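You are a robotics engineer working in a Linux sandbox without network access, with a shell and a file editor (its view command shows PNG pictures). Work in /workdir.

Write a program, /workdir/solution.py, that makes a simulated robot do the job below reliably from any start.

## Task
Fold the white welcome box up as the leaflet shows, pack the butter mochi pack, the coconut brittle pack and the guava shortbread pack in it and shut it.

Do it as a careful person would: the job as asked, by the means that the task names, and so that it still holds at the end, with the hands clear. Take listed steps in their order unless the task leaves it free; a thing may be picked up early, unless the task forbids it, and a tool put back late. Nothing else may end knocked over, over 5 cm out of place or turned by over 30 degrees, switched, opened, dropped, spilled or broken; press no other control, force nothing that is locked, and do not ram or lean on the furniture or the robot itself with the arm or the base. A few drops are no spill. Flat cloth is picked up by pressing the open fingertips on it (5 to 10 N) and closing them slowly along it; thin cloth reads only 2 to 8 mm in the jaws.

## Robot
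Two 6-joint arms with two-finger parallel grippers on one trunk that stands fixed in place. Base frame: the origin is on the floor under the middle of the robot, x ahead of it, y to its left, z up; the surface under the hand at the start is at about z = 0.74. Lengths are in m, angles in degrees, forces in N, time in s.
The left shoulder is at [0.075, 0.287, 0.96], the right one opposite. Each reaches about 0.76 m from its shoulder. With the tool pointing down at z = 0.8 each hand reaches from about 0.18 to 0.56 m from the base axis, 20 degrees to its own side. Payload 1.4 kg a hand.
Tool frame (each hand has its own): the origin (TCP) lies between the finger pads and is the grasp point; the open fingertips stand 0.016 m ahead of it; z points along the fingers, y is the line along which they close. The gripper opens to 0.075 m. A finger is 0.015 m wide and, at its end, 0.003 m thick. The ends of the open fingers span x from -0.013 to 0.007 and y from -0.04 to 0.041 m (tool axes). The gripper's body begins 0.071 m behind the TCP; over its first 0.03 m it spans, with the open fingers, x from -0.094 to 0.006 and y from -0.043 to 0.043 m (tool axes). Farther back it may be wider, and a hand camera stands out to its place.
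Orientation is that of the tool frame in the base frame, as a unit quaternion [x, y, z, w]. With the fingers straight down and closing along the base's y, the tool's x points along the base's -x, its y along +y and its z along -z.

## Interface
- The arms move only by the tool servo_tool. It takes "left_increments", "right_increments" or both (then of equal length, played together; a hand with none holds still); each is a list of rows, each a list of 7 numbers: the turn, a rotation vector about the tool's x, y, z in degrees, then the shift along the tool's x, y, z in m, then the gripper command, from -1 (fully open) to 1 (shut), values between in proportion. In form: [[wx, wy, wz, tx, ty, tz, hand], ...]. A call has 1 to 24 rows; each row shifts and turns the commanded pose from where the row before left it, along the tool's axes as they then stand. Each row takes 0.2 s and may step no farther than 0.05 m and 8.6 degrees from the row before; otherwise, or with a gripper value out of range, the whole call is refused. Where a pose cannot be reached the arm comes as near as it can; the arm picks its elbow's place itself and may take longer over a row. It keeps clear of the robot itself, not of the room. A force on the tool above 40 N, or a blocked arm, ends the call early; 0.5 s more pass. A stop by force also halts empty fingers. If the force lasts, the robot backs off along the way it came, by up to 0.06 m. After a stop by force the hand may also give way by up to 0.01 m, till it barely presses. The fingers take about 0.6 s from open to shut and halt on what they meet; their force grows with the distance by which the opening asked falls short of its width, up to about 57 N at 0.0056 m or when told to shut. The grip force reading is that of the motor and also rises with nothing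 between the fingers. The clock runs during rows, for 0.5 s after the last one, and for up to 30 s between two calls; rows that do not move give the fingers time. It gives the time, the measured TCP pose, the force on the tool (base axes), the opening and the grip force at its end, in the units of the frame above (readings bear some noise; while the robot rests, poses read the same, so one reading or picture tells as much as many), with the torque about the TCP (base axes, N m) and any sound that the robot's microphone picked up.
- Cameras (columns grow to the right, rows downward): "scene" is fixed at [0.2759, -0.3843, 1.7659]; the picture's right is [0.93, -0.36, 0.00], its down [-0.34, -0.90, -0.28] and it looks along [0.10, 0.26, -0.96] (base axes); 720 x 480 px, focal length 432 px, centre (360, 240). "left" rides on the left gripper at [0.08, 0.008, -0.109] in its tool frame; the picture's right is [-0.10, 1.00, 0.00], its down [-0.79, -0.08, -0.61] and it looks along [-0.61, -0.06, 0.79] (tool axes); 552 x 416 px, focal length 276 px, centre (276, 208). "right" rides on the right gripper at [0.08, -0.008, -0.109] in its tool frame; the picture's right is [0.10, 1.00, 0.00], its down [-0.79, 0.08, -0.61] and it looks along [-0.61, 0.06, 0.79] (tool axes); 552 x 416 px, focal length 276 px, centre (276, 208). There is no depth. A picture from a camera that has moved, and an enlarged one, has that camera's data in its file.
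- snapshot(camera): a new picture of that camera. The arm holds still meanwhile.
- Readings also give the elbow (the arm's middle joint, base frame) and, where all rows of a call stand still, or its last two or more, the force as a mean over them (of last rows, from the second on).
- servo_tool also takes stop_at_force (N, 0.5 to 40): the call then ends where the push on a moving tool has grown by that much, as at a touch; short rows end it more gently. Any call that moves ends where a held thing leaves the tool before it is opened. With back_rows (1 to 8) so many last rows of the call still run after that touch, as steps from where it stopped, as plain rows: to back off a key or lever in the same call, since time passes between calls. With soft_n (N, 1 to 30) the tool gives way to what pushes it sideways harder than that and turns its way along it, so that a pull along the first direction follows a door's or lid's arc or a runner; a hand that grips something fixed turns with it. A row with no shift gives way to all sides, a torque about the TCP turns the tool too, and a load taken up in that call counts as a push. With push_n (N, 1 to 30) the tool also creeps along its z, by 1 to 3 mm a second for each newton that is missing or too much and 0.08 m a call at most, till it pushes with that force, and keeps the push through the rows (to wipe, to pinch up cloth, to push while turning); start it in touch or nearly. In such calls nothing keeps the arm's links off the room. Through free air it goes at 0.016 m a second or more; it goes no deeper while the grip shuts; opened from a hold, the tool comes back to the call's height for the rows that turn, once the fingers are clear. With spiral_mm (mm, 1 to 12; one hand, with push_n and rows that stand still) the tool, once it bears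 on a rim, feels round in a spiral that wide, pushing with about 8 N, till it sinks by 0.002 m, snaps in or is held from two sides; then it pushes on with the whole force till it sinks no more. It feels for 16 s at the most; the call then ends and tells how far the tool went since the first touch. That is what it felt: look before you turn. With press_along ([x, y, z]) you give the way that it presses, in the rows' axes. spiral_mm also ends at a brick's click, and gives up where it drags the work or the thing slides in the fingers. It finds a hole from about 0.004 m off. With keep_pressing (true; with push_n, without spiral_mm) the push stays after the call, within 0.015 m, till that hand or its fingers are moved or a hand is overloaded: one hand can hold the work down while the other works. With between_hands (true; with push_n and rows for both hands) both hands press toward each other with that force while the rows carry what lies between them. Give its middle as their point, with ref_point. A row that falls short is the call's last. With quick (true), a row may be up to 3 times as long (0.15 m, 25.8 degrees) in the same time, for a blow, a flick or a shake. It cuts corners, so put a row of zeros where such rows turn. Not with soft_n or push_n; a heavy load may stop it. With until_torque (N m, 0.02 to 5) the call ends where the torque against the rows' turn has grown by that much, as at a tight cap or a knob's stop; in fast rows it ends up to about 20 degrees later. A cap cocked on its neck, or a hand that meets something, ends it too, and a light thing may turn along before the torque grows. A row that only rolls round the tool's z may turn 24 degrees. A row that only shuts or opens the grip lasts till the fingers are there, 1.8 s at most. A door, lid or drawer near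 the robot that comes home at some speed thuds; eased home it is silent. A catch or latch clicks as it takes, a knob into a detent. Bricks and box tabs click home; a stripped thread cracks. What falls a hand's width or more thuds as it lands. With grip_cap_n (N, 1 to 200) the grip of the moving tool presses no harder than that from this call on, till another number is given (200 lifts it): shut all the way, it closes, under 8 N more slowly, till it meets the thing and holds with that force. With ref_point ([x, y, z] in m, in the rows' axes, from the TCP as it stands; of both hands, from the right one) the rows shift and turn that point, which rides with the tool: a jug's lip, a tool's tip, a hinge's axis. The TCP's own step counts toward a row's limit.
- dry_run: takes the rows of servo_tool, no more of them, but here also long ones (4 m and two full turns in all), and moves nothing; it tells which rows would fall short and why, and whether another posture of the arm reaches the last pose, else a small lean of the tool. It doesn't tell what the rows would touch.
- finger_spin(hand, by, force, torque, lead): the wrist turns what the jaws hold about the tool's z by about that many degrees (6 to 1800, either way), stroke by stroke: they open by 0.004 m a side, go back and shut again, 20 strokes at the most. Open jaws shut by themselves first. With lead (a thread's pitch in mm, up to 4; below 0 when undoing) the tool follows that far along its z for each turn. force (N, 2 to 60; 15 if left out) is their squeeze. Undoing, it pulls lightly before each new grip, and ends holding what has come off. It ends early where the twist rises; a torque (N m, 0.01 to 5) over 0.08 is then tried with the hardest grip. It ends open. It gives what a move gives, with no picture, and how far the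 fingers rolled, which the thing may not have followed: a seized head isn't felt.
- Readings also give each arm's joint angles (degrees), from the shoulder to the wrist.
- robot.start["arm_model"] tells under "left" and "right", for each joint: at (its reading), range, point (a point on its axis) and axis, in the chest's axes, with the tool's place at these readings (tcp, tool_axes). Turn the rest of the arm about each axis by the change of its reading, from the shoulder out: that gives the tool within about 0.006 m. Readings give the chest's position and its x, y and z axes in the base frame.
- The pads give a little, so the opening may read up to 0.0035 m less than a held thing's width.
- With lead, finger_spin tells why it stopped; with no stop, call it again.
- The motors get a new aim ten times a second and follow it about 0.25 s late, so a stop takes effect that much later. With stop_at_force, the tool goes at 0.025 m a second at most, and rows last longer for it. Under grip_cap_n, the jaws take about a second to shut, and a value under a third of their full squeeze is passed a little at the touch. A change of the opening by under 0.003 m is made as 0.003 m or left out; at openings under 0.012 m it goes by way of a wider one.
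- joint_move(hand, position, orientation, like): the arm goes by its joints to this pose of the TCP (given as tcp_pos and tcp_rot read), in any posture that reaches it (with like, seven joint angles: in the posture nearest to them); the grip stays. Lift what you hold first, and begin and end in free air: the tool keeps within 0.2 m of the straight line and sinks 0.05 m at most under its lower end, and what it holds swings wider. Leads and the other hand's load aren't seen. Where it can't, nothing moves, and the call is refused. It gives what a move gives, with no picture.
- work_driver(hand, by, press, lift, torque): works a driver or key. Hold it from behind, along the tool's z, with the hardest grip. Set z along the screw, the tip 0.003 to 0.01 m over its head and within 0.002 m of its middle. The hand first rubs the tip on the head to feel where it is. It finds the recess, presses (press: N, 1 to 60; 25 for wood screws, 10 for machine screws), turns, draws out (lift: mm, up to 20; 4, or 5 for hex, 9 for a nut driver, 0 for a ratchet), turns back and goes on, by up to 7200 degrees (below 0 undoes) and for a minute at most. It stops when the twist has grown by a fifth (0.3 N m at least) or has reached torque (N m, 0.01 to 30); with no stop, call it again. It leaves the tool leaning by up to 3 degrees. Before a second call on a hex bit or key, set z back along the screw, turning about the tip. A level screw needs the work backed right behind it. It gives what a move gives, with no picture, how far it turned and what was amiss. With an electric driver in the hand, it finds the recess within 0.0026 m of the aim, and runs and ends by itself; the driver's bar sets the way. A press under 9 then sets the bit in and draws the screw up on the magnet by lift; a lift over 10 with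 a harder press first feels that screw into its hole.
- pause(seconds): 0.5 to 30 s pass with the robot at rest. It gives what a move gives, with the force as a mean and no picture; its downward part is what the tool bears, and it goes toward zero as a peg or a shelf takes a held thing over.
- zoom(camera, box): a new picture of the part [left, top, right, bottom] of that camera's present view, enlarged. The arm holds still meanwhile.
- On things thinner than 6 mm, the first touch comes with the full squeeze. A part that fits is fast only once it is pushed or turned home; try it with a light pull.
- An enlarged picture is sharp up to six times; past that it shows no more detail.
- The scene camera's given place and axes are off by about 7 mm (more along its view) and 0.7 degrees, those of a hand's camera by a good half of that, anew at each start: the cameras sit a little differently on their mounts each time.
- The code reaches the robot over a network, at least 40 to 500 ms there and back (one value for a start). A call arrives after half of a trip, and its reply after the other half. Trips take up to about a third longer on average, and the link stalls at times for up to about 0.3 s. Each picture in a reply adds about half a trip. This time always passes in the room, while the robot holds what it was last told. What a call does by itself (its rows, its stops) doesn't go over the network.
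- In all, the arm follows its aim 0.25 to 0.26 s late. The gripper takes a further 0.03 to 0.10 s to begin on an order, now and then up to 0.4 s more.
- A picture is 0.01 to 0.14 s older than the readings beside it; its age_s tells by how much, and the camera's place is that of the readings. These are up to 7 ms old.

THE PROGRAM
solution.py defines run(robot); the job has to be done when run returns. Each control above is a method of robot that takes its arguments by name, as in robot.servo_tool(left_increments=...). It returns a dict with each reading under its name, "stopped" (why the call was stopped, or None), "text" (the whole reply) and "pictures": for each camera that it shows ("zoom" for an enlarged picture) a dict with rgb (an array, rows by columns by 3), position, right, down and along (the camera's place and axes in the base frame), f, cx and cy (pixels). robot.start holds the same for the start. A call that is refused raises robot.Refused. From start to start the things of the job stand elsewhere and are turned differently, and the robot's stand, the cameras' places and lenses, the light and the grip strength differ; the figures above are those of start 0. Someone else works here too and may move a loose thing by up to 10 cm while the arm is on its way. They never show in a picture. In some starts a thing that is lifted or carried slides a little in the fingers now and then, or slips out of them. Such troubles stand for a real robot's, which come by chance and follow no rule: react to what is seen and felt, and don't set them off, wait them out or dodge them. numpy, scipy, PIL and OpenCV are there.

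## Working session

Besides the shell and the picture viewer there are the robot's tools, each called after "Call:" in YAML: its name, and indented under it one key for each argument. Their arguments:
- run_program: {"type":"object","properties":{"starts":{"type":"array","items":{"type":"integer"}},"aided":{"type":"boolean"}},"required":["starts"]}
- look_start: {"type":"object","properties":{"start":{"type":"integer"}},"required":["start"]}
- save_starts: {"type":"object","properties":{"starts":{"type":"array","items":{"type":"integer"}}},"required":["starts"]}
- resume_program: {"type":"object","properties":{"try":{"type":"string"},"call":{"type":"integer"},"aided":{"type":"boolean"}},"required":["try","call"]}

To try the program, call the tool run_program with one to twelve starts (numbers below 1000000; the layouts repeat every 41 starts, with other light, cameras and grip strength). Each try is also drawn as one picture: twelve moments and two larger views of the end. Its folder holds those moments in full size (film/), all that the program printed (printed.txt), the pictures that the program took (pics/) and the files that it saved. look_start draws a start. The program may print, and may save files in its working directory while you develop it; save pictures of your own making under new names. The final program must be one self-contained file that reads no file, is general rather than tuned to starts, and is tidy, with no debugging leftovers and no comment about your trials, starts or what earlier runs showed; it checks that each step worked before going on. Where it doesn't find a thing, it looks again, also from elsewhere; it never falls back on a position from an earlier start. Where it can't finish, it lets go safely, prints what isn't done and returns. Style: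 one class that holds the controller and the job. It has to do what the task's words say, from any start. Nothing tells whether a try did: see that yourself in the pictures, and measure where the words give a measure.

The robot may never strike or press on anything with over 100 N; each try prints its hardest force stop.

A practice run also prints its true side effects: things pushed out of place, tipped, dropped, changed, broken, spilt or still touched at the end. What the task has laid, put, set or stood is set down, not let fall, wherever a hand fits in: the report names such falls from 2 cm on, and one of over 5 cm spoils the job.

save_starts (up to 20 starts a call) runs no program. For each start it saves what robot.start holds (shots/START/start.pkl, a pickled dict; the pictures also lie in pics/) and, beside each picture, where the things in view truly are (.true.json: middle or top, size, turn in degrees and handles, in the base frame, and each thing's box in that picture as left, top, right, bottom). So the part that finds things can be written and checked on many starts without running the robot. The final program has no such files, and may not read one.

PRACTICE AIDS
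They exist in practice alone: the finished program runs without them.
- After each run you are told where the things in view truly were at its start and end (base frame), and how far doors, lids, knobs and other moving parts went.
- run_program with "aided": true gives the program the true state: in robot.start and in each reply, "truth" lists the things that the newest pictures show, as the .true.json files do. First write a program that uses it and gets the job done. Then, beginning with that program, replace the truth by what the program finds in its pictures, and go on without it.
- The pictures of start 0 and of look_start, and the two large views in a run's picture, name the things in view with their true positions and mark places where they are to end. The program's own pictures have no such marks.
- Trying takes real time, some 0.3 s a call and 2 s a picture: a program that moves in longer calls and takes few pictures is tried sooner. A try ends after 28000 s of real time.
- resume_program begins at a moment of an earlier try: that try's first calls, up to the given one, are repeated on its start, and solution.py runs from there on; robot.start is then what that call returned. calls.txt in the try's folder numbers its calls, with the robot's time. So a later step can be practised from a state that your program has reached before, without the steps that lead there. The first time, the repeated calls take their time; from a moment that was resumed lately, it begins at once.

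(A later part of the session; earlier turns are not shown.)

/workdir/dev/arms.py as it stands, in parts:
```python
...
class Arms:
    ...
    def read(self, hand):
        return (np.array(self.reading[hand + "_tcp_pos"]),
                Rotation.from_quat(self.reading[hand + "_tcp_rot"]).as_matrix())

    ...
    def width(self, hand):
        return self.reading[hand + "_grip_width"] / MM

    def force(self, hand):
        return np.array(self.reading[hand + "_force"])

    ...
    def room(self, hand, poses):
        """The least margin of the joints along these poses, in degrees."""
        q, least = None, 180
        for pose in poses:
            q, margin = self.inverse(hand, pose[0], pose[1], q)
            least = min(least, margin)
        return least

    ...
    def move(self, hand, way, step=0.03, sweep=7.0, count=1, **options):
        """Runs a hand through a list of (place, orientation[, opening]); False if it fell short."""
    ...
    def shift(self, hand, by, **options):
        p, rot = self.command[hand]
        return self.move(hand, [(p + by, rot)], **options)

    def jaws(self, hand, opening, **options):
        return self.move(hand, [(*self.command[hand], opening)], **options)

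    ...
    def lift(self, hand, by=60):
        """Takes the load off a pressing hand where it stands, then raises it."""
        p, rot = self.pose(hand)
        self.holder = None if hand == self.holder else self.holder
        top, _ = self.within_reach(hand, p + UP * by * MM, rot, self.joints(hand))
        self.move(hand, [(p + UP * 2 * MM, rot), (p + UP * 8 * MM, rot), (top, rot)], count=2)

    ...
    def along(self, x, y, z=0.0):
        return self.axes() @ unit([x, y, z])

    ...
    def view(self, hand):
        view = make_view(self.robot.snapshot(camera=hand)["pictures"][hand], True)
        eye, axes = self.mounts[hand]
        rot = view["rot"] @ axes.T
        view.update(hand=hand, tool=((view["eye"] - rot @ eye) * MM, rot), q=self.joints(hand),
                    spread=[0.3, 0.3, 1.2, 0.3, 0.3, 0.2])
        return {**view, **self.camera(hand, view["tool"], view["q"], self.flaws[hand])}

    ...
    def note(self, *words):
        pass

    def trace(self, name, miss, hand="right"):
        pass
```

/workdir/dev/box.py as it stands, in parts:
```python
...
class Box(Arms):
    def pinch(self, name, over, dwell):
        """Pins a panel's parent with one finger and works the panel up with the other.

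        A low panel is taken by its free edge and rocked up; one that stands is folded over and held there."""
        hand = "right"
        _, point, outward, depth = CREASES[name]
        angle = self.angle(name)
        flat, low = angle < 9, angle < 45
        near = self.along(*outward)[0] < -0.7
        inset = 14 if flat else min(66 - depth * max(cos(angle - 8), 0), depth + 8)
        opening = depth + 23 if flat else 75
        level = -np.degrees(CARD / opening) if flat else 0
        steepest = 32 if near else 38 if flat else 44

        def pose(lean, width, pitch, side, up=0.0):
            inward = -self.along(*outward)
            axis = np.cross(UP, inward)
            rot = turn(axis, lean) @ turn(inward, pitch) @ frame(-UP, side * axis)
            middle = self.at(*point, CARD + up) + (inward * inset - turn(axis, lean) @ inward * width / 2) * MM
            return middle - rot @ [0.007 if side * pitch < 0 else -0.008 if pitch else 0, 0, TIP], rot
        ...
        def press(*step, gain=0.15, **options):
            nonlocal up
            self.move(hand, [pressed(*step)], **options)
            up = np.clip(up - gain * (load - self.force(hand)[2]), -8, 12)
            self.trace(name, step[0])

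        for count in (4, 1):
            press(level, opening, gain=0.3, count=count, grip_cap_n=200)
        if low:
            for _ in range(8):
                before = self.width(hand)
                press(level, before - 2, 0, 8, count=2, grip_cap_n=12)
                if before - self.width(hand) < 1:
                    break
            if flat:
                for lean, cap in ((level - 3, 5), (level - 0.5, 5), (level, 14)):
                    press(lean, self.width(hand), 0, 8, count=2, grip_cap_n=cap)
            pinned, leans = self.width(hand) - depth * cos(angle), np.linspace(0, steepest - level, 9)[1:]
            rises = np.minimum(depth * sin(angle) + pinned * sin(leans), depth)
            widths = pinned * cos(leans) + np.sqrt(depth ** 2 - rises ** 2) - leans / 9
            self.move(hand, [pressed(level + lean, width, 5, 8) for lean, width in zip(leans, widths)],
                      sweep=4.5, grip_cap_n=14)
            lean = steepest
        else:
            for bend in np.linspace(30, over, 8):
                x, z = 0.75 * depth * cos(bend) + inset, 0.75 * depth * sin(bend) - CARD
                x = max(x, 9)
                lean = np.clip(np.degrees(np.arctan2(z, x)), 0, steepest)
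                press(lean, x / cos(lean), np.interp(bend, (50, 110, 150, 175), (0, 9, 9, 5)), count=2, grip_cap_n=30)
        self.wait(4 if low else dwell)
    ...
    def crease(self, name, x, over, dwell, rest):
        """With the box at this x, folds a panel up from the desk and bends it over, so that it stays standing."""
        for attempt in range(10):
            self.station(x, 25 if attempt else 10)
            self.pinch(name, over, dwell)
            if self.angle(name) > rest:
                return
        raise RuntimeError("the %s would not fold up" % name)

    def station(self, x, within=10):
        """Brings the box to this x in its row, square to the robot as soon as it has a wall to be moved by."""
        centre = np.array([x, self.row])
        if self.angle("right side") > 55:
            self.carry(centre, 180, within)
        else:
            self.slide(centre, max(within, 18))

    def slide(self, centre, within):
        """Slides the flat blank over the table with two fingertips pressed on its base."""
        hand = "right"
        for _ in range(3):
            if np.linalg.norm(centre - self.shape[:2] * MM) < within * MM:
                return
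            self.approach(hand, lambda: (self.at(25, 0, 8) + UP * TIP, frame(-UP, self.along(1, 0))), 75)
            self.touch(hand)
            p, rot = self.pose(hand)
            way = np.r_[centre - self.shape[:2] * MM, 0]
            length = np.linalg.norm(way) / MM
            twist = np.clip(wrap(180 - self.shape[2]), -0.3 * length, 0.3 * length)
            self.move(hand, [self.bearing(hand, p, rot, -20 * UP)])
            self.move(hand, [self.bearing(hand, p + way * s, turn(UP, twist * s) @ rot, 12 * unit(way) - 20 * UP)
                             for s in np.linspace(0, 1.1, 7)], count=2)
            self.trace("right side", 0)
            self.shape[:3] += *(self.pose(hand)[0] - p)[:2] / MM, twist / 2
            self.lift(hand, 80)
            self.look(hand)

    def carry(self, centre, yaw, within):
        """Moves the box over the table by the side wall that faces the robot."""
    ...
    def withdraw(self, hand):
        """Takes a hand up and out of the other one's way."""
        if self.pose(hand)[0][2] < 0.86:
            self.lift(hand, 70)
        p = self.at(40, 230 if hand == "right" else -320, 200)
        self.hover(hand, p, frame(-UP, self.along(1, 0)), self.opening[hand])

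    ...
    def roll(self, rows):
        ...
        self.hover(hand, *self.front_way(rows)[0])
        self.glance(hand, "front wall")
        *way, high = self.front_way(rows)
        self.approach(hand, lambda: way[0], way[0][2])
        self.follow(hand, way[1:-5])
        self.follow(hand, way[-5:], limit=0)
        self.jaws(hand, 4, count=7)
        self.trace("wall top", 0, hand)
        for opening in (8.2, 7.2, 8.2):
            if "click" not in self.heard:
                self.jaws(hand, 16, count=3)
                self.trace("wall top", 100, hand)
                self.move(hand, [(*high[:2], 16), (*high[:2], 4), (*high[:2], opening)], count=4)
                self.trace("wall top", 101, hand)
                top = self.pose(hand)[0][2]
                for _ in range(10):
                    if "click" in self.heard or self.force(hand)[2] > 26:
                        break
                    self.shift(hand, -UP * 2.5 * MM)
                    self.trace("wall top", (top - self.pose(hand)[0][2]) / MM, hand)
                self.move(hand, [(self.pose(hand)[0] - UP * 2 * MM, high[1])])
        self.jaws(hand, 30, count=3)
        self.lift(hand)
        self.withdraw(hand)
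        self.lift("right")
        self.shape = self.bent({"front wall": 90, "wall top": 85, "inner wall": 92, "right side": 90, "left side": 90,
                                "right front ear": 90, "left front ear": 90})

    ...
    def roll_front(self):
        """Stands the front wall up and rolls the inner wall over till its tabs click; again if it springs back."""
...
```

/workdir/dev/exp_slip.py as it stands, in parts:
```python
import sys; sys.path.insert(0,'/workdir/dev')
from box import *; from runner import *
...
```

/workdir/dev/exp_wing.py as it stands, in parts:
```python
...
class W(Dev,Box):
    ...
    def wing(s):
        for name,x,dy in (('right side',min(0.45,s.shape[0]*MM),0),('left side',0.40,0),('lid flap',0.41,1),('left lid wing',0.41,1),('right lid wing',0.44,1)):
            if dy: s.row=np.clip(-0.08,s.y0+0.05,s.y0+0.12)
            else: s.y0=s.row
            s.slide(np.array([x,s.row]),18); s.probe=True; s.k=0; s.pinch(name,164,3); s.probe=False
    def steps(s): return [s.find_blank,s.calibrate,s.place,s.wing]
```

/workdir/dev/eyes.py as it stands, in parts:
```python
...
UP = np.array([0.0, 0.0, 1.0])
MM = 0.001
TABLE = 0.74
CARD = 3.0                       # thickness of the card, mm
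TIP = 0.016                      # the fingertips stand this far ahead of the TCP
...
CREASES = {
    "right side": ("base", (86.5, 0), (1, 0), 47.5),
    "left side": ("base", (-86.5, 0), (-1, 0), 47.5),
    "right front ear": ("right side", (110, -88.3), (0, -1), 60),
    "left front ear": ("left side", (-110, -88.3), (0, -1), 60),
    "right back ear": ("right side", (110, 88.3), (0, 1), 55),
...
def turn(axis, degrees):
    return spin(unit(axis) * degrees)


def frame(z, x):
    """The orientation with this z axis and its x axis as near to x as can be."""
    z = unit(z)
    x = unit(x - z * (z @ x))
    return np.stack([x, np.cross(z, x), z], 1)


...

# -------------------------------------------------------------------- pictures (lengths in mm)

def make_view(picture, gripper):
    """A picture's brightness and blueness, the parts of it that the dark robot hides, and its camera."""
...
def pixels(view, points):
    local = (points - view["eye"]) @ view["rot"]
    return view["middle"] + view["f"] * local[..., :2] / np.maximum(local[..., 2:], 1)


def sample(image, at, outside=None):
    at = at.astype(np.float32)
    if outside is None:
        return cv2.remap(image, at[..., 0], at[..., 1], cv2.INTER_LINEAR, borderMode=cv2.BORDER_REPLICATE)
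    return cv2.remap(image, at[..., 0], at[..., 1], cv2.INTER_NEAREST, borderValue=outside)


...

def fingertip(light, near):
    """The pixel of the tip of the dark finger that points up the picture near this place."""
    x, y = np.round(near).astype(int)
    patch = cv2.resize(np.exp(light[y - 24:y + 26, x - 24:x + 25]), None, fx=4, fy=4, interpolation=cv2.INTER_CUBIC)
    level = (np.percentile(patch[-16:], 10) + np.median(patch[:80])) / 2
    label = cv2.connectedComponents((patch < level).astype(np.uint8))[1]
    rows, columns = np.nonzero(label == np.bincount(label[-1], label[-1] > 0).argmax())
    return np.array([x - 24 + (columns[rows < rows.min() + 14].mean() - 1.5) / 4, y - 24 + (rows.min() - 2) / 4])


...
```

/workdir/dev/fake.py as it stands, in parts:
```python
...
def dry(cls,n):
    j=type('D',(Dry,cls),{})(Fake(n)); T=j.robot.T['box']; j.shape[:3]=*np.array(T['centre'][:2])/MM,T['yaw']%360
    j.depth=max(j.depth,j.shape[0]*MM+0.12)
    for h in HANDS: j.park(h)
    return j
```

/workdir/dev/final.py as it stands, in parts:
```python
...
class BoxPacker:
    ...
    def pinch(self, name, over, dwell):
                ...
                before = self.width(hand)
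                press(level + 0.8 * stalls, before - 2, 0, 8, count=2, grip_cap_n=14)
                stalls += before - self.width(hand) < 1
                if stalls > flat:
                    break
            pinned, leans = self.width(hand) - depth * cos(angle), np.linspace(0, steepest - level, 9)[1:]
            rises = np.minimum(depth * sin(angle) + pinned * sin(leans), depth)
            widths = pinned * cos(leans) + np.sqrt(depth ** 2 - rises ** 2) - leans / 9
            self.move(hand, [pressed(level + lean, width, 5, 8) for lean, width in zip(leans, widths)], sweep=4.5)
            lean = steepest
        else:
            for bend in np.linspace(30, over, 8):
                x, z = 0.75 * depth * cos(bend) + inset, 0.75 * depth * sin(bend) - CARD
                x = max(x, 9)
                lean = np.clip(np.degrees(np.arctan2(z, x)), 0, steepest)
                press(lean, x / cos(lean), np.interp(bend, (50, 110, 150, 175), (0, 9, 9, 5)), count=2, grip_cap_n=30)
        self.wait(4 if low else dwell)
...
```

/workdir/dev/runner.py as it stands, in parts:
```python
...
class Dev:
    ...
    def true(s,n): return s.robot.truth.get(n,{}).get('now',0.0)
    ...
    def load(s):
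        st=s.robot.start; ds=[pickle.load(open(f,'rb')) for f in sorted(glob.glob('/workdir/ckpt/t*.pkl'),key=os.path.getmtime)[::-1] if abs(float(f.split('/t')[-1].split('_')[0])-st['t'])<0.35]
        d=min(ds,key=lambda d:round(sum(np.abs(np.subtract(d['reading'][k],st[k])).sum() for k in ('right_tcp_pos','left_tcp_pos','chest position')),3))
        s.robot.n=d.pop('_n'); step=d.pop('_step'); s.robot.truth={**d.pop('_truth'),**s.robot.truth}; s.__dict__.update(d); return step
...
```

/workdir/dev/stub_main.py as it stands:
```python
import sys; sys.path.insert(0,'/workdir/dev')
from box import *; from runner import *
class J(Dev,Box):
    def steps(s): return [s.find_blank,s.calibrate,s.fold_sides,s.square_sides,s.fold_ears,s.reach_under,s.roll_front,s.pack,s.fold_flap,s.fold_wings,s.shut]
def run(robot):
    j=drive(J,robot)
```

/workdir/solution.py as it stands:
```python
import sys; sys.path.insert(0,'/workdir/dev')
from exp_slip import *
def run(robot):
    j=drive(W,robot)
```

View /workdir/runs/098_start14/film.png

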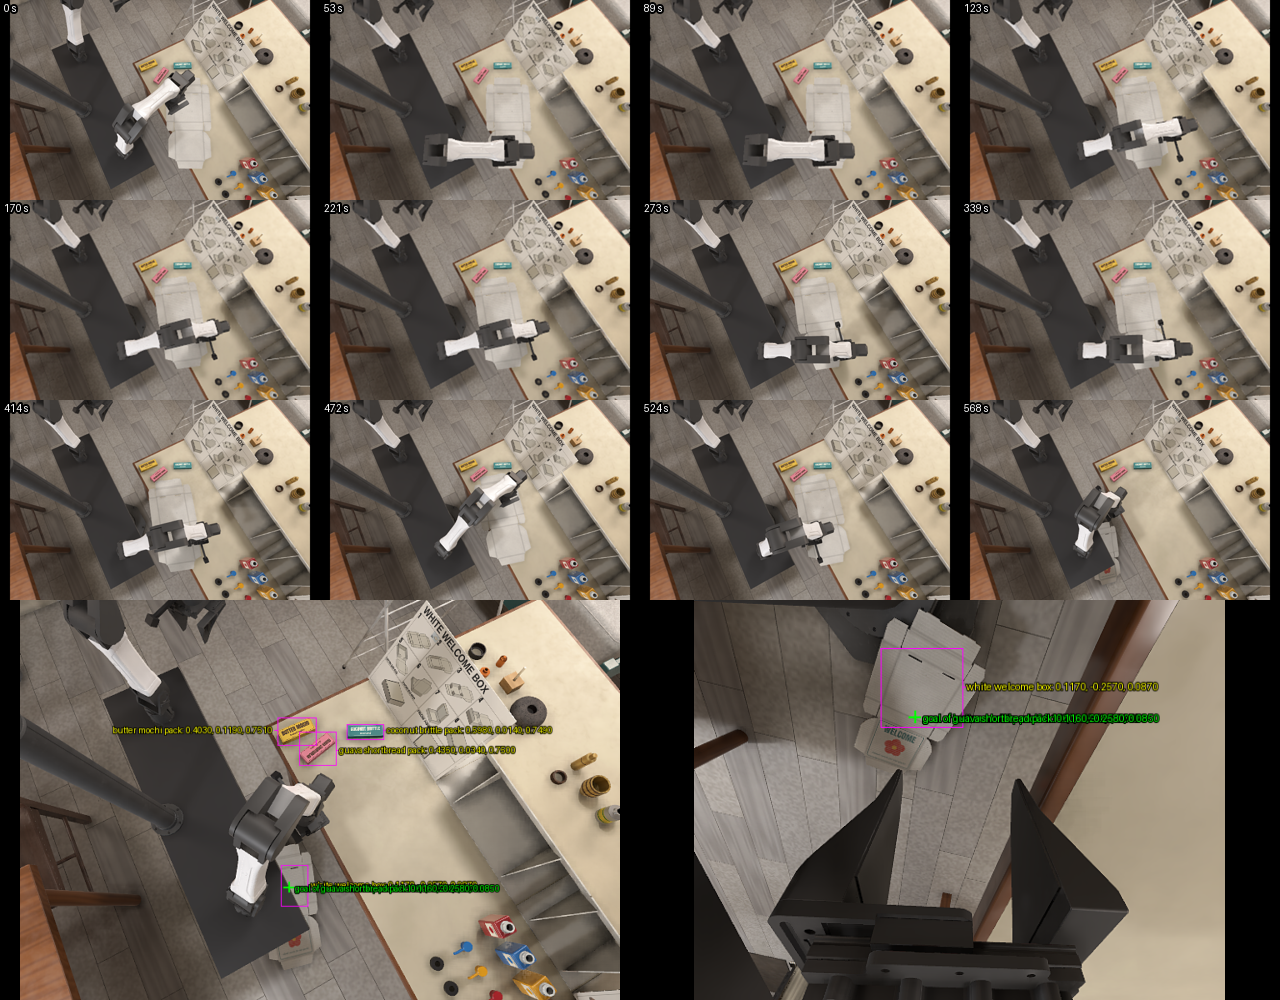

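```bash
cd /workdir; ls shots | head -50 | tr '\n' ' '; ls shots/14 shots/14/pics; cat > dev/t_edge.py <<'E'
import sys,pickle,json,glob; sys.path.insert(0,'/workdir/dev')
from eyes import *
ims=[]
for s in range(20):
    try: st=pickle.load(open('/workdir/shots/%d/start.pkl'%s,'rb'))
    except Exception as e: continue
    v=make_view(st['pictures']['scene'],False)
    ys=np.arange(500,-800,-4.); xs=np.arange(760,100,-4.)
    P=np.stack(np.meshgrid(ys,xs)[::-1]+(np.full((len(xs),len(ys)),740.),),-1) if False else np.array([[(x,y,740) for y in ys] for x in xs])
    at=pixels(v,P).astype('f4'); im=cv2.remap(np.array(st['pictures']['scene']['rgb'],'u1'),at[...,0],at[...,1],1)
    for x in (200,300,400): cv2.line(im,(0,int((760-x)/4)),(12,int((760-x)/4)),(255,0,0)); cv2.line(im,(310,int((760-x)/4)),(325,int((760-x)/4)),(255,0,0))
    cv2.putText(im,str(s),(3,14),0,.5,(255,255,0),1); ims.append(im)
ims+= [ims[0]*0]*(-len(ims)%4)
cv2.imwrite('/tmp/edge.png',np.vstack([np.hstack(ims[i:i+4]) for i in range(0,len(ims),4)])[...,::-1])
E
python dev/t_edge.py
```

```text
0 1 10 11 12 13 14 15 16 17 18 19 2 3 4 5 6 7 8 9 shots/14:
pics
start.pkl

shots/14/pics:
000_left.json
000_left.png
000_left.true.json
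000_right.json
000_right.png
000_right.true.json
000_scene.json
000_scene.png
000_scene.true.json
```

View /tmp/edge.png

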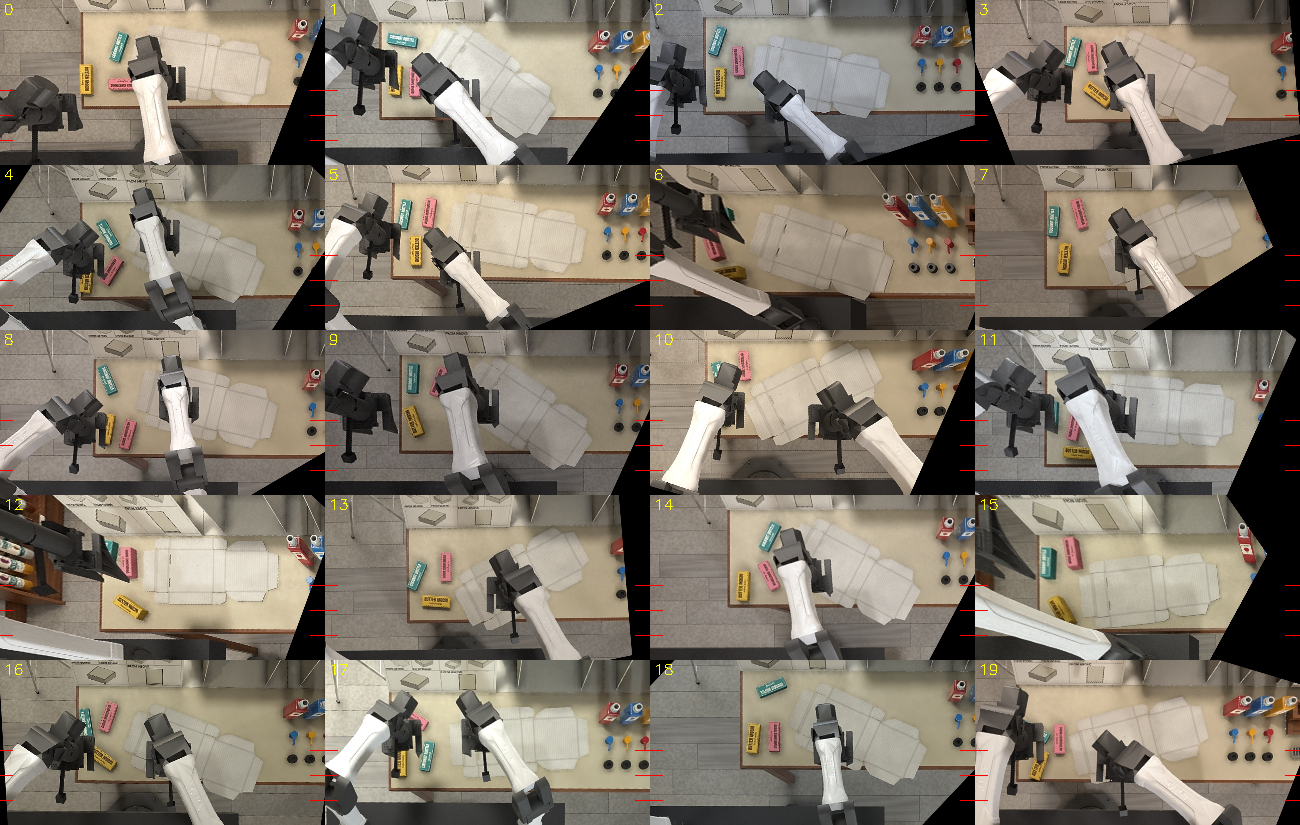

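```bash
cd /workdir; cat > dev/t_edge.py <<'E'
import sys,pickle,json,glob; sys.path.insert(0,'/workdir/dev')
from eyes import *
def desk_edge(view):
    xs = np.arange(150.0, 420, 2)
    at = pixels(view, np.array([[(x, y, TABLE / MM) for y in range(-560, 161, 10)] for x in xs]))
    light, blue = sample(view["light"], at), sample(view["blue"], at)
    k=6
    steps = np.median(light[k:] - light[:-k], 1), np.median(blue[k:] - blue[:-k], 1)
    return xs[k//2:-k//2],steps
for s in range(20):
    st=pickle.load(open('/workdir/shots/%d/start.pkl'%s,'rb'))
    v=make_view(st['pictures']['scene'],False)
    xs,(l,b)=desk_edge(v)
    T=json.load(open('/workdir/shots/%d/pics/000_scene.true.json'%s))
    T=T if isinstance(T,list) else T.get('things',T)
    lf=[t['centre'][0] for t in T if 'leaflet' in t['name']]; bx=[t['centre'][0] for t in T if t['name']=='white welcome box']
    c=l+2*b
    second=np.max(c[np.abs(xs-xs[c.argmax()])>25])
    print(s,lf,bx,'light %d %.2f blue %d %.2f / %d %.2f comb %d %.2f second %.2f'%(xs[l.argmax()],l.max(),xs[b.argmax()],b.max(),xs[b.argmin()],b.min(),xs[c.argmax()],c.max(),second),v['eye'].round())
E
python dev/t_edge.py
```

```text
0 [] [0.503] light 338 0.75 blue 340 0.29 / 328 -0.40 comb 340 1.31 second 0.23 [ 276. -384. 1766.]
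1 [] [0.462] light 166 0.20 blue 290 0.05 / 166 -0.04 comb 290 0.20 second 0.11 [ 203. -214. 1758.]
2 [] [0.478] light 318 0.66 blue 316 0.17 / 300 -0.15 comb 316 0.99 second 0.13 [ 140. -134. 2124.]
3 [] [0.464] light 288 0.66 blue 288 0.21 / 274 -0.32 comb 288 1.07 second 0.09 [ 210. -229. 1778.]
4 [] [0.424] light 238 0.66 blue 238 0.21 / 224 -0.30 comb 238 1.07 second 0.57 [  35. -432. 2097.]
5 [] [0.519] light 310 0.67 blue 312 0.21 / 296 -0.29 comb 312 1.08 second 0.35 [  67. -269. 2103.]
6 [] [0.404] light 248 0.60 blue 252 0.21 / 232 -0.22 comb 252 0.98 second 0.04 [ -258. -1361.  1873.]
7 [] [0.433] light 274 0.68 blue 280 0.23 / 264 -0.29 comb 280 1.14 second 0.14 [ 189. -127. 1889.]
8 [] [0.493] light 262 0.70 blue 266 0.19 / 252 -0.30 comb 266 1.05 second 0.40 [  59. -352. 2129.]
9 [] [0.467] light 278 0.70 blue 280 0.18 / 268 -0.30 comb 280 1.04 second 0.38 [ 186. -408. 1766.]
10 [] [0.466] light 166 0.45 blue 198 0.02 / 162 -0.07 comb 166 0.39 second 0.17 [ 260.  124. 1740.]
11 [] [0.452] light 224 0.72 blue 224 0.25 / 210 -0.33 comb 224 1.21 second 0.57 [ 142. -416. 1757.]
12 [] [0.466] light 222 0.81 blue 228 0.33 / 216 -0.35 comb 228 1.46 second 0.31 [  -10. -1176.  1597.]
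13 [] [0.414] light 266 0.50 blue 266 0.14 / 252 -0.20 comb 266 0.77 second 0.09 [ 193.  -43. 1890.]
14 [] [0.492] light 322 0.47 blue 322 0.11 / 308 -0.08 comb 322 0.69 second 0.40 [ 211. -388. 1860.]
15 [] [0.379] light 224 0.68 blue 224 0.21 / 210 -0.30 comb 224 1.11 second 0.04 [ -51. -760. 1432.]
16 [] [0.419] light 276 0.70 blue 278 0.21 / 266 -0.28 comb 278 1.08 second 0.15 [ 239. -158. 1786.]
17 [] [0.413] light 246 0.76 blue 250 0.21 / 238 -0.34 comb 250 1.12 second 0.45 [  48. -127. 2126.]
18 [] [0.485] light 334 0.42 blue 336 0.09 / 326 -0.11 comb 334 0.43 second 0.31 [  84. -362. 2202.]
19 [] [0.424] light 284 0.65 blue 284 0.20 / 272 -0.27 comb 284 1.04 second 0.15 [ 219.   80. 1793.]
```

```bash
cd /workdir/dev; cat fake.py t_dry.py
```

```text
"""Kinematic stand-in: checks rows and joint limits only."""
from box import *
from dbg import shot
import traceback
class Fake:
    class Refused(Exception): pass
    def __init__(s,n):
        s.start,s.T=shot(n); s.kin=Arms(s); s.r={k:v for k,v in s.start.items() if k!='pictures'}; s.r.update(stopped=None,text='')
        s.kin.reading=s.r; s.kin.depth=9; s.kin.flaws={h:np.zeros(18) for h in HANDS}; s.cmd={h:s.kin.read(h) for h in HANDS}; s.n=0; s.rows=0; s.floor=0.7425; s.least=42; s.path=[]
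    def servo_tool(s,**kw):
        s.n+=1; s.r=dict(s.r,text='')
        for h in HANDS:
            rows=kw.get(h+'_increments')
            if not rows: continue
            assert len(rows)<=24; p,rot=s.cmd[h]; q=np.radians(np.array(s.r[h+'_joint angles'])[JOINTS]); s.rows+=len(rows)
            for i,row in enumerate(rows):
                assert np.linalg.norm(row[:3])<=8.6 and np.linalg.norm(row[3:6])<=0.05 and abs(row[6])<=1,row
                p=p+rot@row[3:6]; rot=rot@spin(row[:3]); q,m=s.kin.inverse(h,p,rot,q); s.path.append((h,p,rot,q))
                if m<1.0:
                    print('!!',h,'call',s.n,'row',i,'of',len(rows),'margin %.1f'%m,np.degrees(q).round(),p.round(3),[f.name for f in traceback.extract_stack()[-7:-2]][::-1])
                    if m<-20: raise RuntimeError('far out of reach')
                    if m<-3: s.r['text']=h+' hand out of reach'; p,rot=s.kin.forward(h,q)[:2]; break
            s.cmd[h]=p,rot; ja=np.zeros(7); ja[JOINTS]=np.degrees(q); tip=(p+rot[:,2]*TIP)[2]
            s.r.update({h+'_tcp_pos':p,h+'_tcp_rot':Rotation.from_matrix(rot).as_quat(),h+'_joint angles':ja,h+'_force':[0,0,min(26,max(0,(s.floor-tip)*4000))],h+'_grip_width':max((1-row[6])*0.0375,min(s.least*MM,s.r[h+'_grip_width']))})
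        return s.r
    def pause(s,seconds): return s.r
class Dry:
    def note(s,*w): pass
    def state(s,*w): pass
    def error(s,hand,q,flaws=None): return np.zeros(3),np.eye(3)
    def view(s,hand): pass
    at_ear=False
    def fold_ear(s,*a): s.at_ear=True; super().fold_ear(*a); s.at_ear=False
    def spot_packs(s,view):
        for k in PACKS:
            t=s.robot.T[k]; s.places.setdefault(k,np.r_[np.array(t["centre"][:2])/MM,t["yaw"]+90])
        return set(PACKS)
    def fit(s,view,loose): return s.shape,{1:1},1
    def measure(s,hand,spots,ranges,*a):
        import arms; arms.agreement=lambda *a:(0,0); arms.breadth=lambda *a:0; old=s.shape.copy(); super().measure(hand,spots,{k:(0,1) for k in ranges},*a); s.shape=old
        for n in ranges:
            a=s.angle(n); s.shape=s.bent({n:(92 if s.at_ear else -30) if "ear" in n else 35 if n=="front wall" else (25 if a<5 else 55 if not s.again else 90) if n=="back wall" else (8 if a<5 else 44 if not s.again else [70,90][s.again-1]) if n=="lid" else 80 if 40<a<50 else 20 if a<9 else 45 if a<30 else 92})
        if "lid" in ranges and old[2+PANELS.index("lid")]>80: s.again+=1
    again=0
    def touch(s,hand,**k): return s.pose(hand)[0][2]-4*MM
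def dry(cls,n):
    j=type('D',(Dry,cls),{})(Fake(n)); T=j.robot.T['box']; j.shape[:3]=*np.array(T['centre'][:2])/MM,T['yaw']%360
    j.depth=max(j.depth,j.shape[0]*MM+0.12)
    for h in HANDS: j.park(h)
    return j
from fake import *
import sys,time
class B(Box):
    seats=0
    def seat(s): s.heard='click'*s.seats; s.seats+=1; super().seat()
    def transfer(s,name,*plan): print(name[0],plan[0],plan[1],plan[2].round(),plan[3].round(),end=' | '); super().transfer(name,*plan)
import builtins,box; box.print=lambda *a:None
for n in map(int,sys.argv[1:]):
    j=dry(B,n); print('==',n,j.shape[:3]); t=time.time()
    for f in (j.fold_sides,j.square_sides,j.fold_ears,j.reach_under,j.roll_front,j.pack,j.fold_flap,j.fold_wings,j.shut):
        try: f()
        except RuntimeError as e: print('FAIL',e)
        print(f.__name__,j.robot.n,'%.0fs'%(time.time()-t),end='; ')
    print()
```

```bash
cd /workdir/dev; python - <<'E'
s=open('eyes.py').read()
s=s.replace('''def fingertip(light, near):''','''def desk_edge(view, limit):
    """The x (mm), short of this limit, at which the light desk top begins beyond its dark brown rim."""
    xs = np.arange(170.0, limit, 2)
    at = pixels(view, np.array([[(x, y, TABLE / MM) for y in range(-560, 161, 10)] for x in xs]))
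    shade = sample(view["light"] + 2 * view["blue"], at)
    rise, fall = shade[12:] - shade[6:-6], shade[:-12] - shade[6:-6]
    return xs[9 + np.percentile(rise + 0.5 * fall, 70, axis=1).argmax()]


def fingertip(light, near):''')
open('eyes.py','w').write(s)
E
cat > t_edge.py <<'E'
import sys,pickle,json,glob; sys.path.insert(0,'/workdir/dev')
from eyes import *
for s in range(20):
    st=pickle.load(open('/workdir/shots/%d/start.pkl'%s,'rb')); v=make_view(st['pictures']['scene'],False)
    T=json.load(open('/workdir/shots/%d/pics/000_scene.true.json'%s)); T=T if isinstance(T,list) else T.get('things',T)
    bx=[t['centre'][0] for t in T if t['name']=='white welcome box'][0]
    print(s,desk_edge(v,bx*1000-80),end='; ')
E
python t_edge.py; echo; ls ../runs/098_start14/pics | head -8
cat > t_ease.py <<'E'
from fake import *
j=dry(Box,7); hand='right'
for name,ys in (('right side',(-0.08,-0.17,-0.26)),('right lid wing',(-0.03,-0.08,-0.14)),('left side',(-0.08,-0.17,-0.26)),('left lid wing',(-0.03,-0.08,-0.14))):
  for y in ys:
    out=[]
    for x in ((0.44,0.46,0.48,0.50,0.52) if 'right' in name else (0.39,0.41,0.43,0.45)):
        j.shape[:3]=x*1000,y*1000,180; j.depth=0.7
        _,point,outward,depth=CREASES[name]; r=[]
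        for inset,opening,steepest,pitches in ((14,depth+23,32 if 'right' in name else 38,(0,8,-8)),(depth+8,75,32 if 'right' in name else 44,(0,12,-12,24,-24))):
            def pose(lean, width, pitch, side, up=0.0):
                inward = -j.along(*outward); axis = np.cross(UP, inward)
                rot = turn(axis, lean) @ turn(inward, pitch) @ frame(-UP, side * axis)
                middle = j.at(*point, CARD + up) + (inward * inset - turn(axis, lean) @ inward * width / 2) * MM
                return middle - rot @ [0.007 if side * pitch < 0 else -0.008 if pitch else 0, 0, TIP], rot
            r.append(max(j.room(hand,(pose(-3,opening,p,s,15),pose(steepest,depth,p,s))) for p in pitches[:1] for s in (1,-1)))
        out.append('%.2f:%.0f/%.0f'%(x,*r))
    print(name,y,*out)
E
python t_ease.py
```

```text
0 340.0; 1 294.0; 2 318.0; 3 282.0; 4 236.0; 5 308.0; 6 254.0; 7 276.0; 8 264.0; 9 280.0; 10 342.0; 11 224.0; 12 224.0; 13 264.0; 14 324.0; 15 220.0; 16 278.0; 17 248.0; 18 336.0; 19 284.0; 
000_left.json
000_left.png
000_right.json
000_right.png
000_scene.json
000_scene.png
004_zoom.json
004_zoom.png
right side -0.08 0.44:5/-8 0.46:-9/-20 0.48:-8/-71 0.50:-17/-52 0.52:-70/-75
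right side -0.17 0.44:13/8 0.46:11/3 0.48:8/-19 0.50:3/-53 0.52:-16/-64
right side -0.26 0.44:18/9 0.46:14/5 0.48:10/-7 0.50:5/-58 0.52:-4/-67
right lid wing -0.03 0.44:16/10 0.46:13/5 0.48:8/-5 0.50:3/-54 0.52:-17/-76
right lid wing -0.08 0.44:16/9 0.46:12/5 0.48:8/-7 0.50:3/-60 0.52:-20/-120
right lid wing -0.14 0.44:16/10 0.46:12/5 0.48:8/-5 0.50:3/-55 0.52:-18/-49
left side -0.08 0.39:15/27 0.41:5/22 0.43:6/15 0.45:-5/6
left side -0.17 0.39:29/36 0.41:23/33 0.43:17/28 0.45:17/23
left side -0.26 0.39:34/26 0.41:30/30 0.43:26/34 0.45:20/29
left lid wing -0.03 0.39:35/26 0.41:31/31 0.43:28/33 0.45:23/28
left lid wing -0.08 0.39:34/24 0.41:33/28 0.43:28/33 0.45:22/30
left lid wing -0.14 0.39:35/28 0.41:30/33 0.43:25/32 0.45:23/27
```

```bash
cd /workdir/dev; python - <<'E'
s=open('eyes.py').read()
a=s.index('def desk_edge'); b=s.index('def fingertip(light')
open('eyes.py','w').write(s[:a]+s[b:])
s=open('box.py').read()
s=s.replace("level = -np.degrees(CARD / opening) if flat else 0","level = bias - np.degrees(CARD / opening) if flat else 0")
s=s.replace("def pinch(self, name, over, dwell):","def pinch(self, name, over, dwell, bias):")
s=s.replace('''        A low panel is taken by its free edge and rocked up; one that stands is folded over and held there."""''','''        A low panel is taken by its free edge and rocked up; one that stands is folded over and held there.
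        On a flat one both fingers must touch down, one on the card and one on the desk: the bias tilts the hand."""''')
old=s[s.index("            for _ in range(8):\n                before = self.width"):s.index("            pinned, leans =")]
new='''            lean = level
            for _ in range(8):
                before = self.width(hand)
                press(lean, before - 2, 0, 8, count=2, grip_cap_n=14)
                if before - self.width(hand) < 1:
                    if before < opening - 5 or not flat:
                        break
                    lean += 0.8
'''
s=s.replace(old,new).replace("for lean, width in zip(leans, widths)],\n                      sweep=4.5, grip_cap_n=14)","for lean, width in zip(leans, widths)], sweep=4.5)")
s=s.replace('''        for attempt in range(10):
            self.station(x, 25 if attempt else 10)
            self.pinch(name, over, dwell)''','''        for attempt, bias in enumerate((-0.5, -1.3, 0.3) * 4):
            self.station(x, 25 if attempt else 10)
            self.pinch(name, over, dwell, bias)''')
open('box.py','w').write(s)
E
sed -i 's/s.pinch(name,164,3)/s.pinch(name,164,3,-0.5)/' exp_wing.py
cd ..; for n in 10 14 15 1 13; do echo "## $n"; sed -n '/== reach_under/,/== roll_front/p' runs/093_start$n/log.txt | tail -n +2 | tr '\n' ' ' | sed 's/ L[rl][0-9]*([^)]*)[^;]*;//g; s/\([0-9-]*,[0-9-]*,[0-9-]*\),[0-9]*,[0-9]*,[0-9]*,[0-9]*/\1/g' | cut -c1-1900; echo; done
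```

```text
## 10
0:89/w0/F21 48,2,2 d3 F-2; 60,4,3 d2 F-2; 73,4,3 d2 F1; 89,4,3 d2 F2; 91,21,12 d3 F3; 91,52,12 d3 F6; 91,70,12 d4 F6; 89,80,10 d8 F5; 86,94,18 d9 F6; 88,97,36 d9 F6; 88,97,50 d9 F4; 89,97,57 d8 F5; 0:90,71,109/w9/F6 100:90,70,108/w16/F1 101:90,70,110/w9/F-0<-1,2,0> 0:90,70,110/w9/F-1 0:90,70,110/w9/F3 1:90,70,110/w9/F6 2:90,70,110/w9/F10 2:90,70,110/w9/F14 2:90,70,110/w9/F15 3:90,70,110/w9/F18 3:90,70,110/w9/F20 4:90,71,110/w9/F24 5:90,71,109/w9/F28 100:90,70,109/w16/F3 101:90,70,110/w9/F-1 0:90,70,110/w9/F4 0:90,70,110/w9/F7 1:90,70,110/w9/F10 1:90,70,110/w9/F13 2:90,70,110/w9/F16 2:90,70,110/w9/F18 3:90,70,110/w9/F20 3:90,71,110/w9/F24 4:90,71,109/w9/F26 100:90,70,108/w16/F2 101:90,70,110/w9/F-0 0:90,70,110/w9/F2 0:90,70,110/w9/F6 1:90,70,110/w9/F9 1:90,70,110/w9/F12 2:90,70,110/w9/F14 2:90,70,110/w9/F18 3:90,71,110/w9/F22 3:90,71,109/w9/F23 4:90,71,109/w9/F26 5:90,72,109/w9/F29 14:53,47,76/w0/F18 22:54,42,81/w0/F27 0:90/w0/F22 52,50,65 d2 F1; 56,50,65 d2 F2; 77,50,65 d5 F2<-2,1,0>; 80,50,65 d1 F1; 69,55,65 d4 F3; 71,46,76 d10 F9; 78,25,101 d14 F19; 84,8,122 d17 F25; 88,58,102 d4 F3; 0:90,65,115/w9/F2 100:90,64,108/w16/F2 101:90,68,112/w9/F-7 0:90,68,112/w9/F-4 1:90,68,112/w9/F-2 1:90,67,112/w9/F2 1:90,67,112/w9/F6 2:90,67,112/w9/F8 3:90,67,112/w9/F11 3:90,68,112/w9/F13 3:90,68,112/w9/F17 4:90,68,112/w9/F20<0,2,0> 4:90,68,112/w9/F23 100:89,66,106/w16/F3 101:90,68,112/w9/F-6 0:90,68,112/w9/F-3 0:90,68,112/w9/F-0 1:90,68,112/w9/F3 1:90,68,112/w9/F7 2:90,68,112/w9/F9 2:90,68,112/w9/F13 3:90,68,112/w9/F14 3:90,68,112/w9/F18 4:90,68,112/w9/F22 4:90,68,112/w9/F24 100:89,67,106/w16/F2 101:90,68,112/w9/F-5 0:90,68,112/w9/F-1 1:90,68,112/w9/F2 1:90,68,112/w9/F5 2:90,68,112/w9/F7 2:90,68,112/w9/F11 3:90,68,112/w9/F12 3:90,68,112/w9/F16 4:90,68,112/w9/F20 4:90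,68,112/w9/F24 5:90,68,112/w9/F26 14:49,44,79/w0/F18 22:50,42,82/w0/F24 <-3,-2,1>0:92/w0/F21 50,38,67 d2 F2; 52,38,67 d

## 14
0:89/w0/F21 49,2,2 d2 F2; 62,3,3 d1 F0; 75,4,3 d1 F1; 90,4,3 d1 F3; 91,22,12 d3 F4; 91,57,12 d2 F5; 90,72,11 d6 F4; 90,82,10 d13 F5; 90,97,11 d14 F6; 90,98,25 d17 F7; 90,98,48 d14 F5; 90,97,57 d12 F3; 0:90,70,110/w9/F6 100:90,70,109/w16/F2 101:90,70,110/w9/F-0 0:90,70,110/w9/F2 1:90,70,110/w9/F6 1:90,70,110/w9/F7 2:90,70,110/w9/F9 3:90,70,110/w9/F11 3:90,71,109/w9/F14 4:90,71,109/w9/F16 5:90,72,109/w9/F18 5:90,72,108/w9/F22 5:90,72,108/w9/F22 100:90,74,104/w16/F-1 101:90,76,104/w9/F0 0:90,76,104/w9/F0 1:90,76,104/w9/F1 1:90,76,104/w9/F6 2:90,76,104/w9/F5 2:90,76,104/w9/F9 3:90,76,104/w9/F10 3:90,76,104/w9/F15 4:90,77,104/w9/F16 4:90,77,104/w9/F19 5:90,77,104/w9/F21 100:90,78,101/w16/F2 101:90,78,102/w9/F-1 0:90,78,102/w9/F0<-1,2,0> 1:90,78,102/w9/F1 1:90,78,102/w9/F6 2:90,78,102/w9/F9 2:90,78,102/w9/F11 3:90,78,102/w9/F12 4:90,78,102/w9/F15 4:90,78,102/w9/F17 4:90,78,102/w9/F20 5:90,78,102/w9/F22  >>648 heard: click, click 14:90,88,91/w0/F14 22:90,94,87/w0/F20  == roll_front [653] t945 [0.405, -0.25] 180.0  fw=89 iw=87 lbe=82 lfe=90 ls=90 rbe=80 rfe=90 rs=90 wt=92 

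## 15
0:91/w0/F28 48,2,2 d1 F1; 59,3,3 d3 F0; 74,4,3 d1 F1; 88,4,3 d1 F1<-1,2,0>; 91,17,12 d3 F3; 91,48,13 d2 F4; 91,66,12 d3 F5; 89,78,12 d8 F5; 87,97,13 d8 F8; 88,97,31 d11 F6; 88,97,51 d9 F4; 89,97,57 d10 F5; 0:90,71,109/w9/F7 100:90,70,109/w16/F2 101:90,71,109/w9/F-0 0:90,71,109/w9/F-1 1:90,71,109/w9/F1 1:90,71,109/w9/F4 2:90,71,109/w9/F7 2:90,71,109/w9/F9 3:90,71,109/w9/F11 3:90,71,109/w9/F13 4:90,71,109/w9/F15 4:90,71,109/w9/F17 4:90,72,108/w9/F18 100:90,74,105/w16/F2 101:90,76,105/w9/F0<-1,2,0> 0:90,76,105/w9/F0 0:90,76,105/w9/F0 1:90,76,105/w9/F5 1:90,76,105/w9/F7 2:90,76,105/w9/F9 2:90,76,105/w9/F13 3:90,76,105/w9/F13 3:90,76,105/w9/F16 4:90,76,105/w9/F20 4:90,76,104/w9/F21 100:90,76,103/w16/F0 101:90,77,104/w9/F0 0:90,77,103/w9/F1 0:90,77,104/w9/F5 1:90,77,103/w9/F8 2:90,77,103/w9/F7 2:90,77,103/w9/F12 2:90,77,103/w9/F15 3:90,77,103/w9/F18 4:90,77,103/w9/F21 4:90,78,103/w9/F21 5:90,78,102/w9/F25 <-3,1,0> >>642 heard: click, click 14:90,94,86/w0/F17 22:90,94,86/w0/F25  == roll_front [648] t994 [0.397, -0.14] 178.0  fw=89 iw=86 lbe=85 lfe=90 ls=90 rbe=82 rfe=90 rs=90 wt=93 

## 1
0:89/w0/F18 48,2,2 d0 F1; 60,3,3 d2 F0; 74,4,3 d1 F2; 90,4,3 d2 F2; 91,20,12 d3 F5; 91,52,12 d2 F4; 91,69,14 d2 F7; 91,80,11 d9 F6; 91,97,12 d10 F6; 91,98,30 d13 F6; 90,98,49 d11 F7; 90,98,54 d11 F4; 0:90,70,109/w10/F7 100:90,70,109/w16/F1 101:90,71,109/w9/F0<0,2,0> 0:90,71,109/w9/F1 1:90,71,109/w9/F4 1:90,74,106/w10/F7 2:90,76,104/w10/F8 3:90,78,102/w10/F9 3:90,79,102/w10/F13  >>595 heard: click, click 4:90,80,100/w10/F15 14:90,84,95/w0/F15 22:90,94,86/w0/F19  == roll_front [620] t957 [0.418, -0.126] 177.0  fw=89 iw=86 lbe=84 lfe=90 ls=90 rbe=83 rfe=90 rs=90 wt=94 

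## 13
0:89/w0/F21 50,2,2 d1 F3; 61,4,3 d2 F2; 74,4,4 d1 F1; 90,4,4 d1 F1; 91,22,12 d4 F4; 91,57,11 d1 F4; 91,72,11 d4 F5; 90,79,10 d11 F6; 90,97,12 d11 F6; 90,98,27 d15 F6; 90,98,48 d12 F5; 90,98,55 d12 F4; 0:90,71,110/w9/F7 100:90,70,109/w16/F1 101:90,71,109/w10/F-1 0:90,71,109/w10/F0 0:90,71,109/w10/F2 1:90,72,108/w10/F4 2:90,74,106/w10/F7 3:90,74,106/w10/F6 3:90,77,103/w10/F9  >>640 heard: click, click 5:90,80,100/w10/F11 14:90,89,90/w0/F16 22:90,94,86/w0/F23  == roll_front [665] t991 [0.393, -0.245] 178.0  fw=89 iw=86 lbe=82 lfe=90 ls=90 rbe=82 rfe=90 rs=90 wt=93 
```

```bash
cd /workdir/dev; python - <<'E'
s=open('box.py').read()
old=s[s.index("        for opening in (8.2, 7.2, 8.2):"):s.index("        self.jaws(hand, 30, count=3)\n        self.lift(hand)\n        self.withdraw(hand)")]
new='''        for _ in range(3):
            if "click" not in self.heard:
                self.jaws(hand, 16, count=3, grip_cap_n=200)
                self.move(hand, [(*high[:2], 16), (*high[:2], 0)], count=4)
                self.trace("wall top", 101, hand)
                top = self.pose(hand)[0][2]  # dev
                for cap in (200, 18, 14, 11, 8, 6, 4):
                    self.jaws(hand, 0, count=3, grip_cap_n=cap)
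                    self.note("cap", cap, "g%.0f" % self.reading[hand + "_grip_force"])
                    for _ in range(8 if cap > 100 else 2):
                        self.trace("wall top", (top - self.pose(hand)[0][2]) / MM, hand)
                        if self.force(hand)[2] > 20 or "click" in self.heard:
                            break
                        self.shift(hand, -UP * 2.5 * MM)
                    if "click" in self.heard or self.pose(hand)[0][2] < high[0][2] - 11 * MM:
                        break
                self.move(hand, [(self.pose(hand)[0] - UP * 2 * MM, high[1])])
'''
s=s.replace(old,new).replace("        self.jaws(hand, 30, count=3)\n        self.lift(hand)\n        self.withdraw(hand)","        self.jaws(hand, 30, count=3, grip_cap_n=200)\n        self.lift(hand)\n        self.withdraw(hand)")
open('box.py','w').write(s)
E
sed "s/drive(J,robot)/drive(J,robot,until='roll_front')/" stub_main.py > ../solution.py; grep "== reach_under" ../runs/093_start*/log.txt | cut -c1-70
cat > roll.sh <<'E'
cat $1/log.txt | tr '\n' ' ' | sed 's/.*== reach_under//; s/== roll_front.*fw=/== fw=/; s/ L[rl][0-9]*([^)]*)[^;]*;//g; s/\([0-9-]*,[0-9-]*,[0-9-]*\),[0-9]*,[0-9]*,[0-9]*,[0-9]*/\1/g; s/  */ /g' | cut -c1-${2:-2200}; echo
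E
```

```text
../runs/093_start1/log.txt:== reach_under [548] t859 [0.418, -0.126] 1
../runs/093_start10/log.txt:== reach_under [696] t1296 [0.396, -0.083]
../runs/093_start12/log.txt:== reach_under [582] t830 [0.377, -0.26] 1
../runs/093_start13/log.txt:== reach_under [593] t902 [0.393, -0.246] 
../runs/093_start14/log.txt:== reach_under [557] t830 [0.406, -0.25] -
../runs/093_start15/log.txt:== reach_under [546] t853 [0.401, -0.144] 
../runs/093_start16/log.txt:== reach_under [525] t964 [0.401, -0.219] 
../runs/093_start17/log.txt:== reach_under [586] t1067 [0.41, -0.201] 
../runs/093_start19/log.txt:== reach_under [612] t939 [0.406, -0.082] 
../runs/093_start4/log.txt:== reach_under [583] t825 [0.388, -0.246] 1
../runs/093_start7/log.txt:== reach_under [613] t1042 [0.421, -0.182] 
../runs/093_start8/log.txt:== reach_under [574] t1002 [0.385, -0.259] 
```

Call:
resume_program:
  try: "093_start10"
  call: 696
  aided: true

```text
start 10: the program ran to its end; ended at 1420 s after 79 calls; force stops 0; side effects: none; picture: runs/099_start10/film.png
truly, at the start (base frame, m): white welcome box middle [0.466, -0.078, 0.741], turned -154.0 degrees; butter mochi pack middle [0.423, 0.197, 0.751], turned 60.0 degrees; white welcome box inside top [0.467, -0.079, 0.743], turned -154.0 degrees; coconut brittle pack middle [0.564, 0.231, 0.749], turned 102.0 degrees; guava shortbread pack middle [0.607, 0.129, 0.75], turned -85.0 degrees; white welcome box right side middle [0.366, -0.126, 0.741], turned to 0.0 degrees (shut 90.0, open 0.0); white welcome box right front ear middle [0.315, -0.02, 0.741], turned to -0.0 degrees (shut 90.0, open 0.0); white welcome box inner wall middle [0.392, 0.076, 0.741], turned to 0.0 degrees (shut 90.0, open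 0.0); white welcome box wall top middle [0.404, 0.051, 0.741], turned to -0.0 degrees (shut 90.0, open 0.0); white welcome box right back ear middle [0.416, -0.229, 0.741], turned to 0.0 degrees (shut 90.0, open 0.0); white welcome box front wall middle [0.416, 0.027, 0.741], turned to -0.0 degrees (shut 90.0, open 0.0); white welcome box left front ear middle [0.514, 0.076, 0.741], turned to -0.0 degrees (shut 90.0, open 0.0); white welcome box back wall middle [0.516, -0.182, 0.741], turned to -0.0 degrees (shut 90.0, open 0.0); white welcome box right lid wing middle [0.475, -0.328, 0.741], turned to 0.0 degrees (shut 90.0, open 0.0); white welcome box left side middle [0.566, -0.03, 0.741], turned to 0.0 degrees (shut 90.0, open 0.0); white welcome box lid middle [0.564, -0.282, 0.741], turned to 0.0 degrees (shut 90.0, open 0.0)
truly, at the end (base frame, m): white welcome box middle [0.394, -0.081, 0.742], turned 179.0 degrees; butter mochi pack middle [0.423, 0.197, 0.751], turned 60.0 degrees; white welcome box inside top [0.394, -0.083, 0.743], turned 179.0 degrees; coconut brittle pack middle [0.564, 0.231, 0.749], turned 102.0 degrees; guava shortbread pack middle [0.607, 0.129, 0.75], turned -85.0 degrees; white welcome box wall top middle [0.396, 0.007, 0.789], turned to 92.4 degrees (shut 90.0, open 0.0); white welcome box inner wall middle [0.396, 0.003, 0.766], turned to 86.7 degrees (shut 90.0, open 0.0); white welcome box front wall middle [0.396, 0.01, 0.766], turned to 89.4 degrees (shut 90.0, open 0.0); white welcome box right front ear middle [0.339, 0.008, 0.765], turned to 89.6 degrees (shut 90.0, open 0.0); white welcome box left front ear middle [0.453, 0.005, 0.765], turned to 89.6 degrees (shut 90.0, open 0.0); white welcome box right side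 middle [0.307, -0.079, 0.766], turned to 90.2 degrees (shut 90.0, open 0.0); white welcome box left side middle [0.48, -0.084, 0.766], turned to 91.2 degrees (shut 90.0, open 0.0); white welcome box right back ear middle [0.332, -0.17, 0.765], turned to 86.7 degrees (shut 90.0, open 0.0); white welcome box left back ear middle [0.451, -0.174, 0.765], turned to 84.0 degrees (shut 90.0, open 0.0); white welcome box back wall middle [0.391, -0.197, 0.741], turned to -0.0 degrees (shut 90.0, open 0.0); white welcome box lid middle [0.388, -0.308, 0.741], turned to 0.0 degrees (shut 90.0, open 0.0)
truly, parts that move: white welcome box right side turns from 90 (shut) to 0 (open) degrees: 0 at the start, 0 to 160.4 on the way, 90.2 at the end; white welcome box right front ear turns from 90 (shut) to 0 (open) degrees: -0 at the start, -77 to 157.3 on the way, 89.6 at the end; white welcome box inner wall turns from 90 (shut) to 0 (open) degrees: 0 at the start, 0 to 111.7 on the way, 86.7 at the end; white welcome box wall top turns from 90 (shut) to 0 (open) degrees: -0 at the start, -0 to 97.7 on the way, 92.4 at the end; white welcome box right back ear turns from 90 (shut) to 0 (open) degrees: 0 at the start, -77 to 160.7 on the way, 86.7 at the end; white welcome box front wall turns from 90 (shut) to 0 (open) degrees: -0 at the start, -0 to 90.7 on the way, 89.4 at the end; white welcome box left front ear turns from 90 (shut) to 0 (open) degrees: -0 at the start, -77.8 to 160.1 on the way, 89.6 at the end; white welcome box back wall turns from 90 (shut) to 0 (open) degrees: -0 at the start, -0.7 to 6.4 on the way, -0 at the end
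roll_front@775
 [775] t1420 [0.394, -0.081] 179.0  fw=89 iw=87 lbe=84 lfe=90 ls=91 rbe=87 rfe=90 rs=90 wt=92
```

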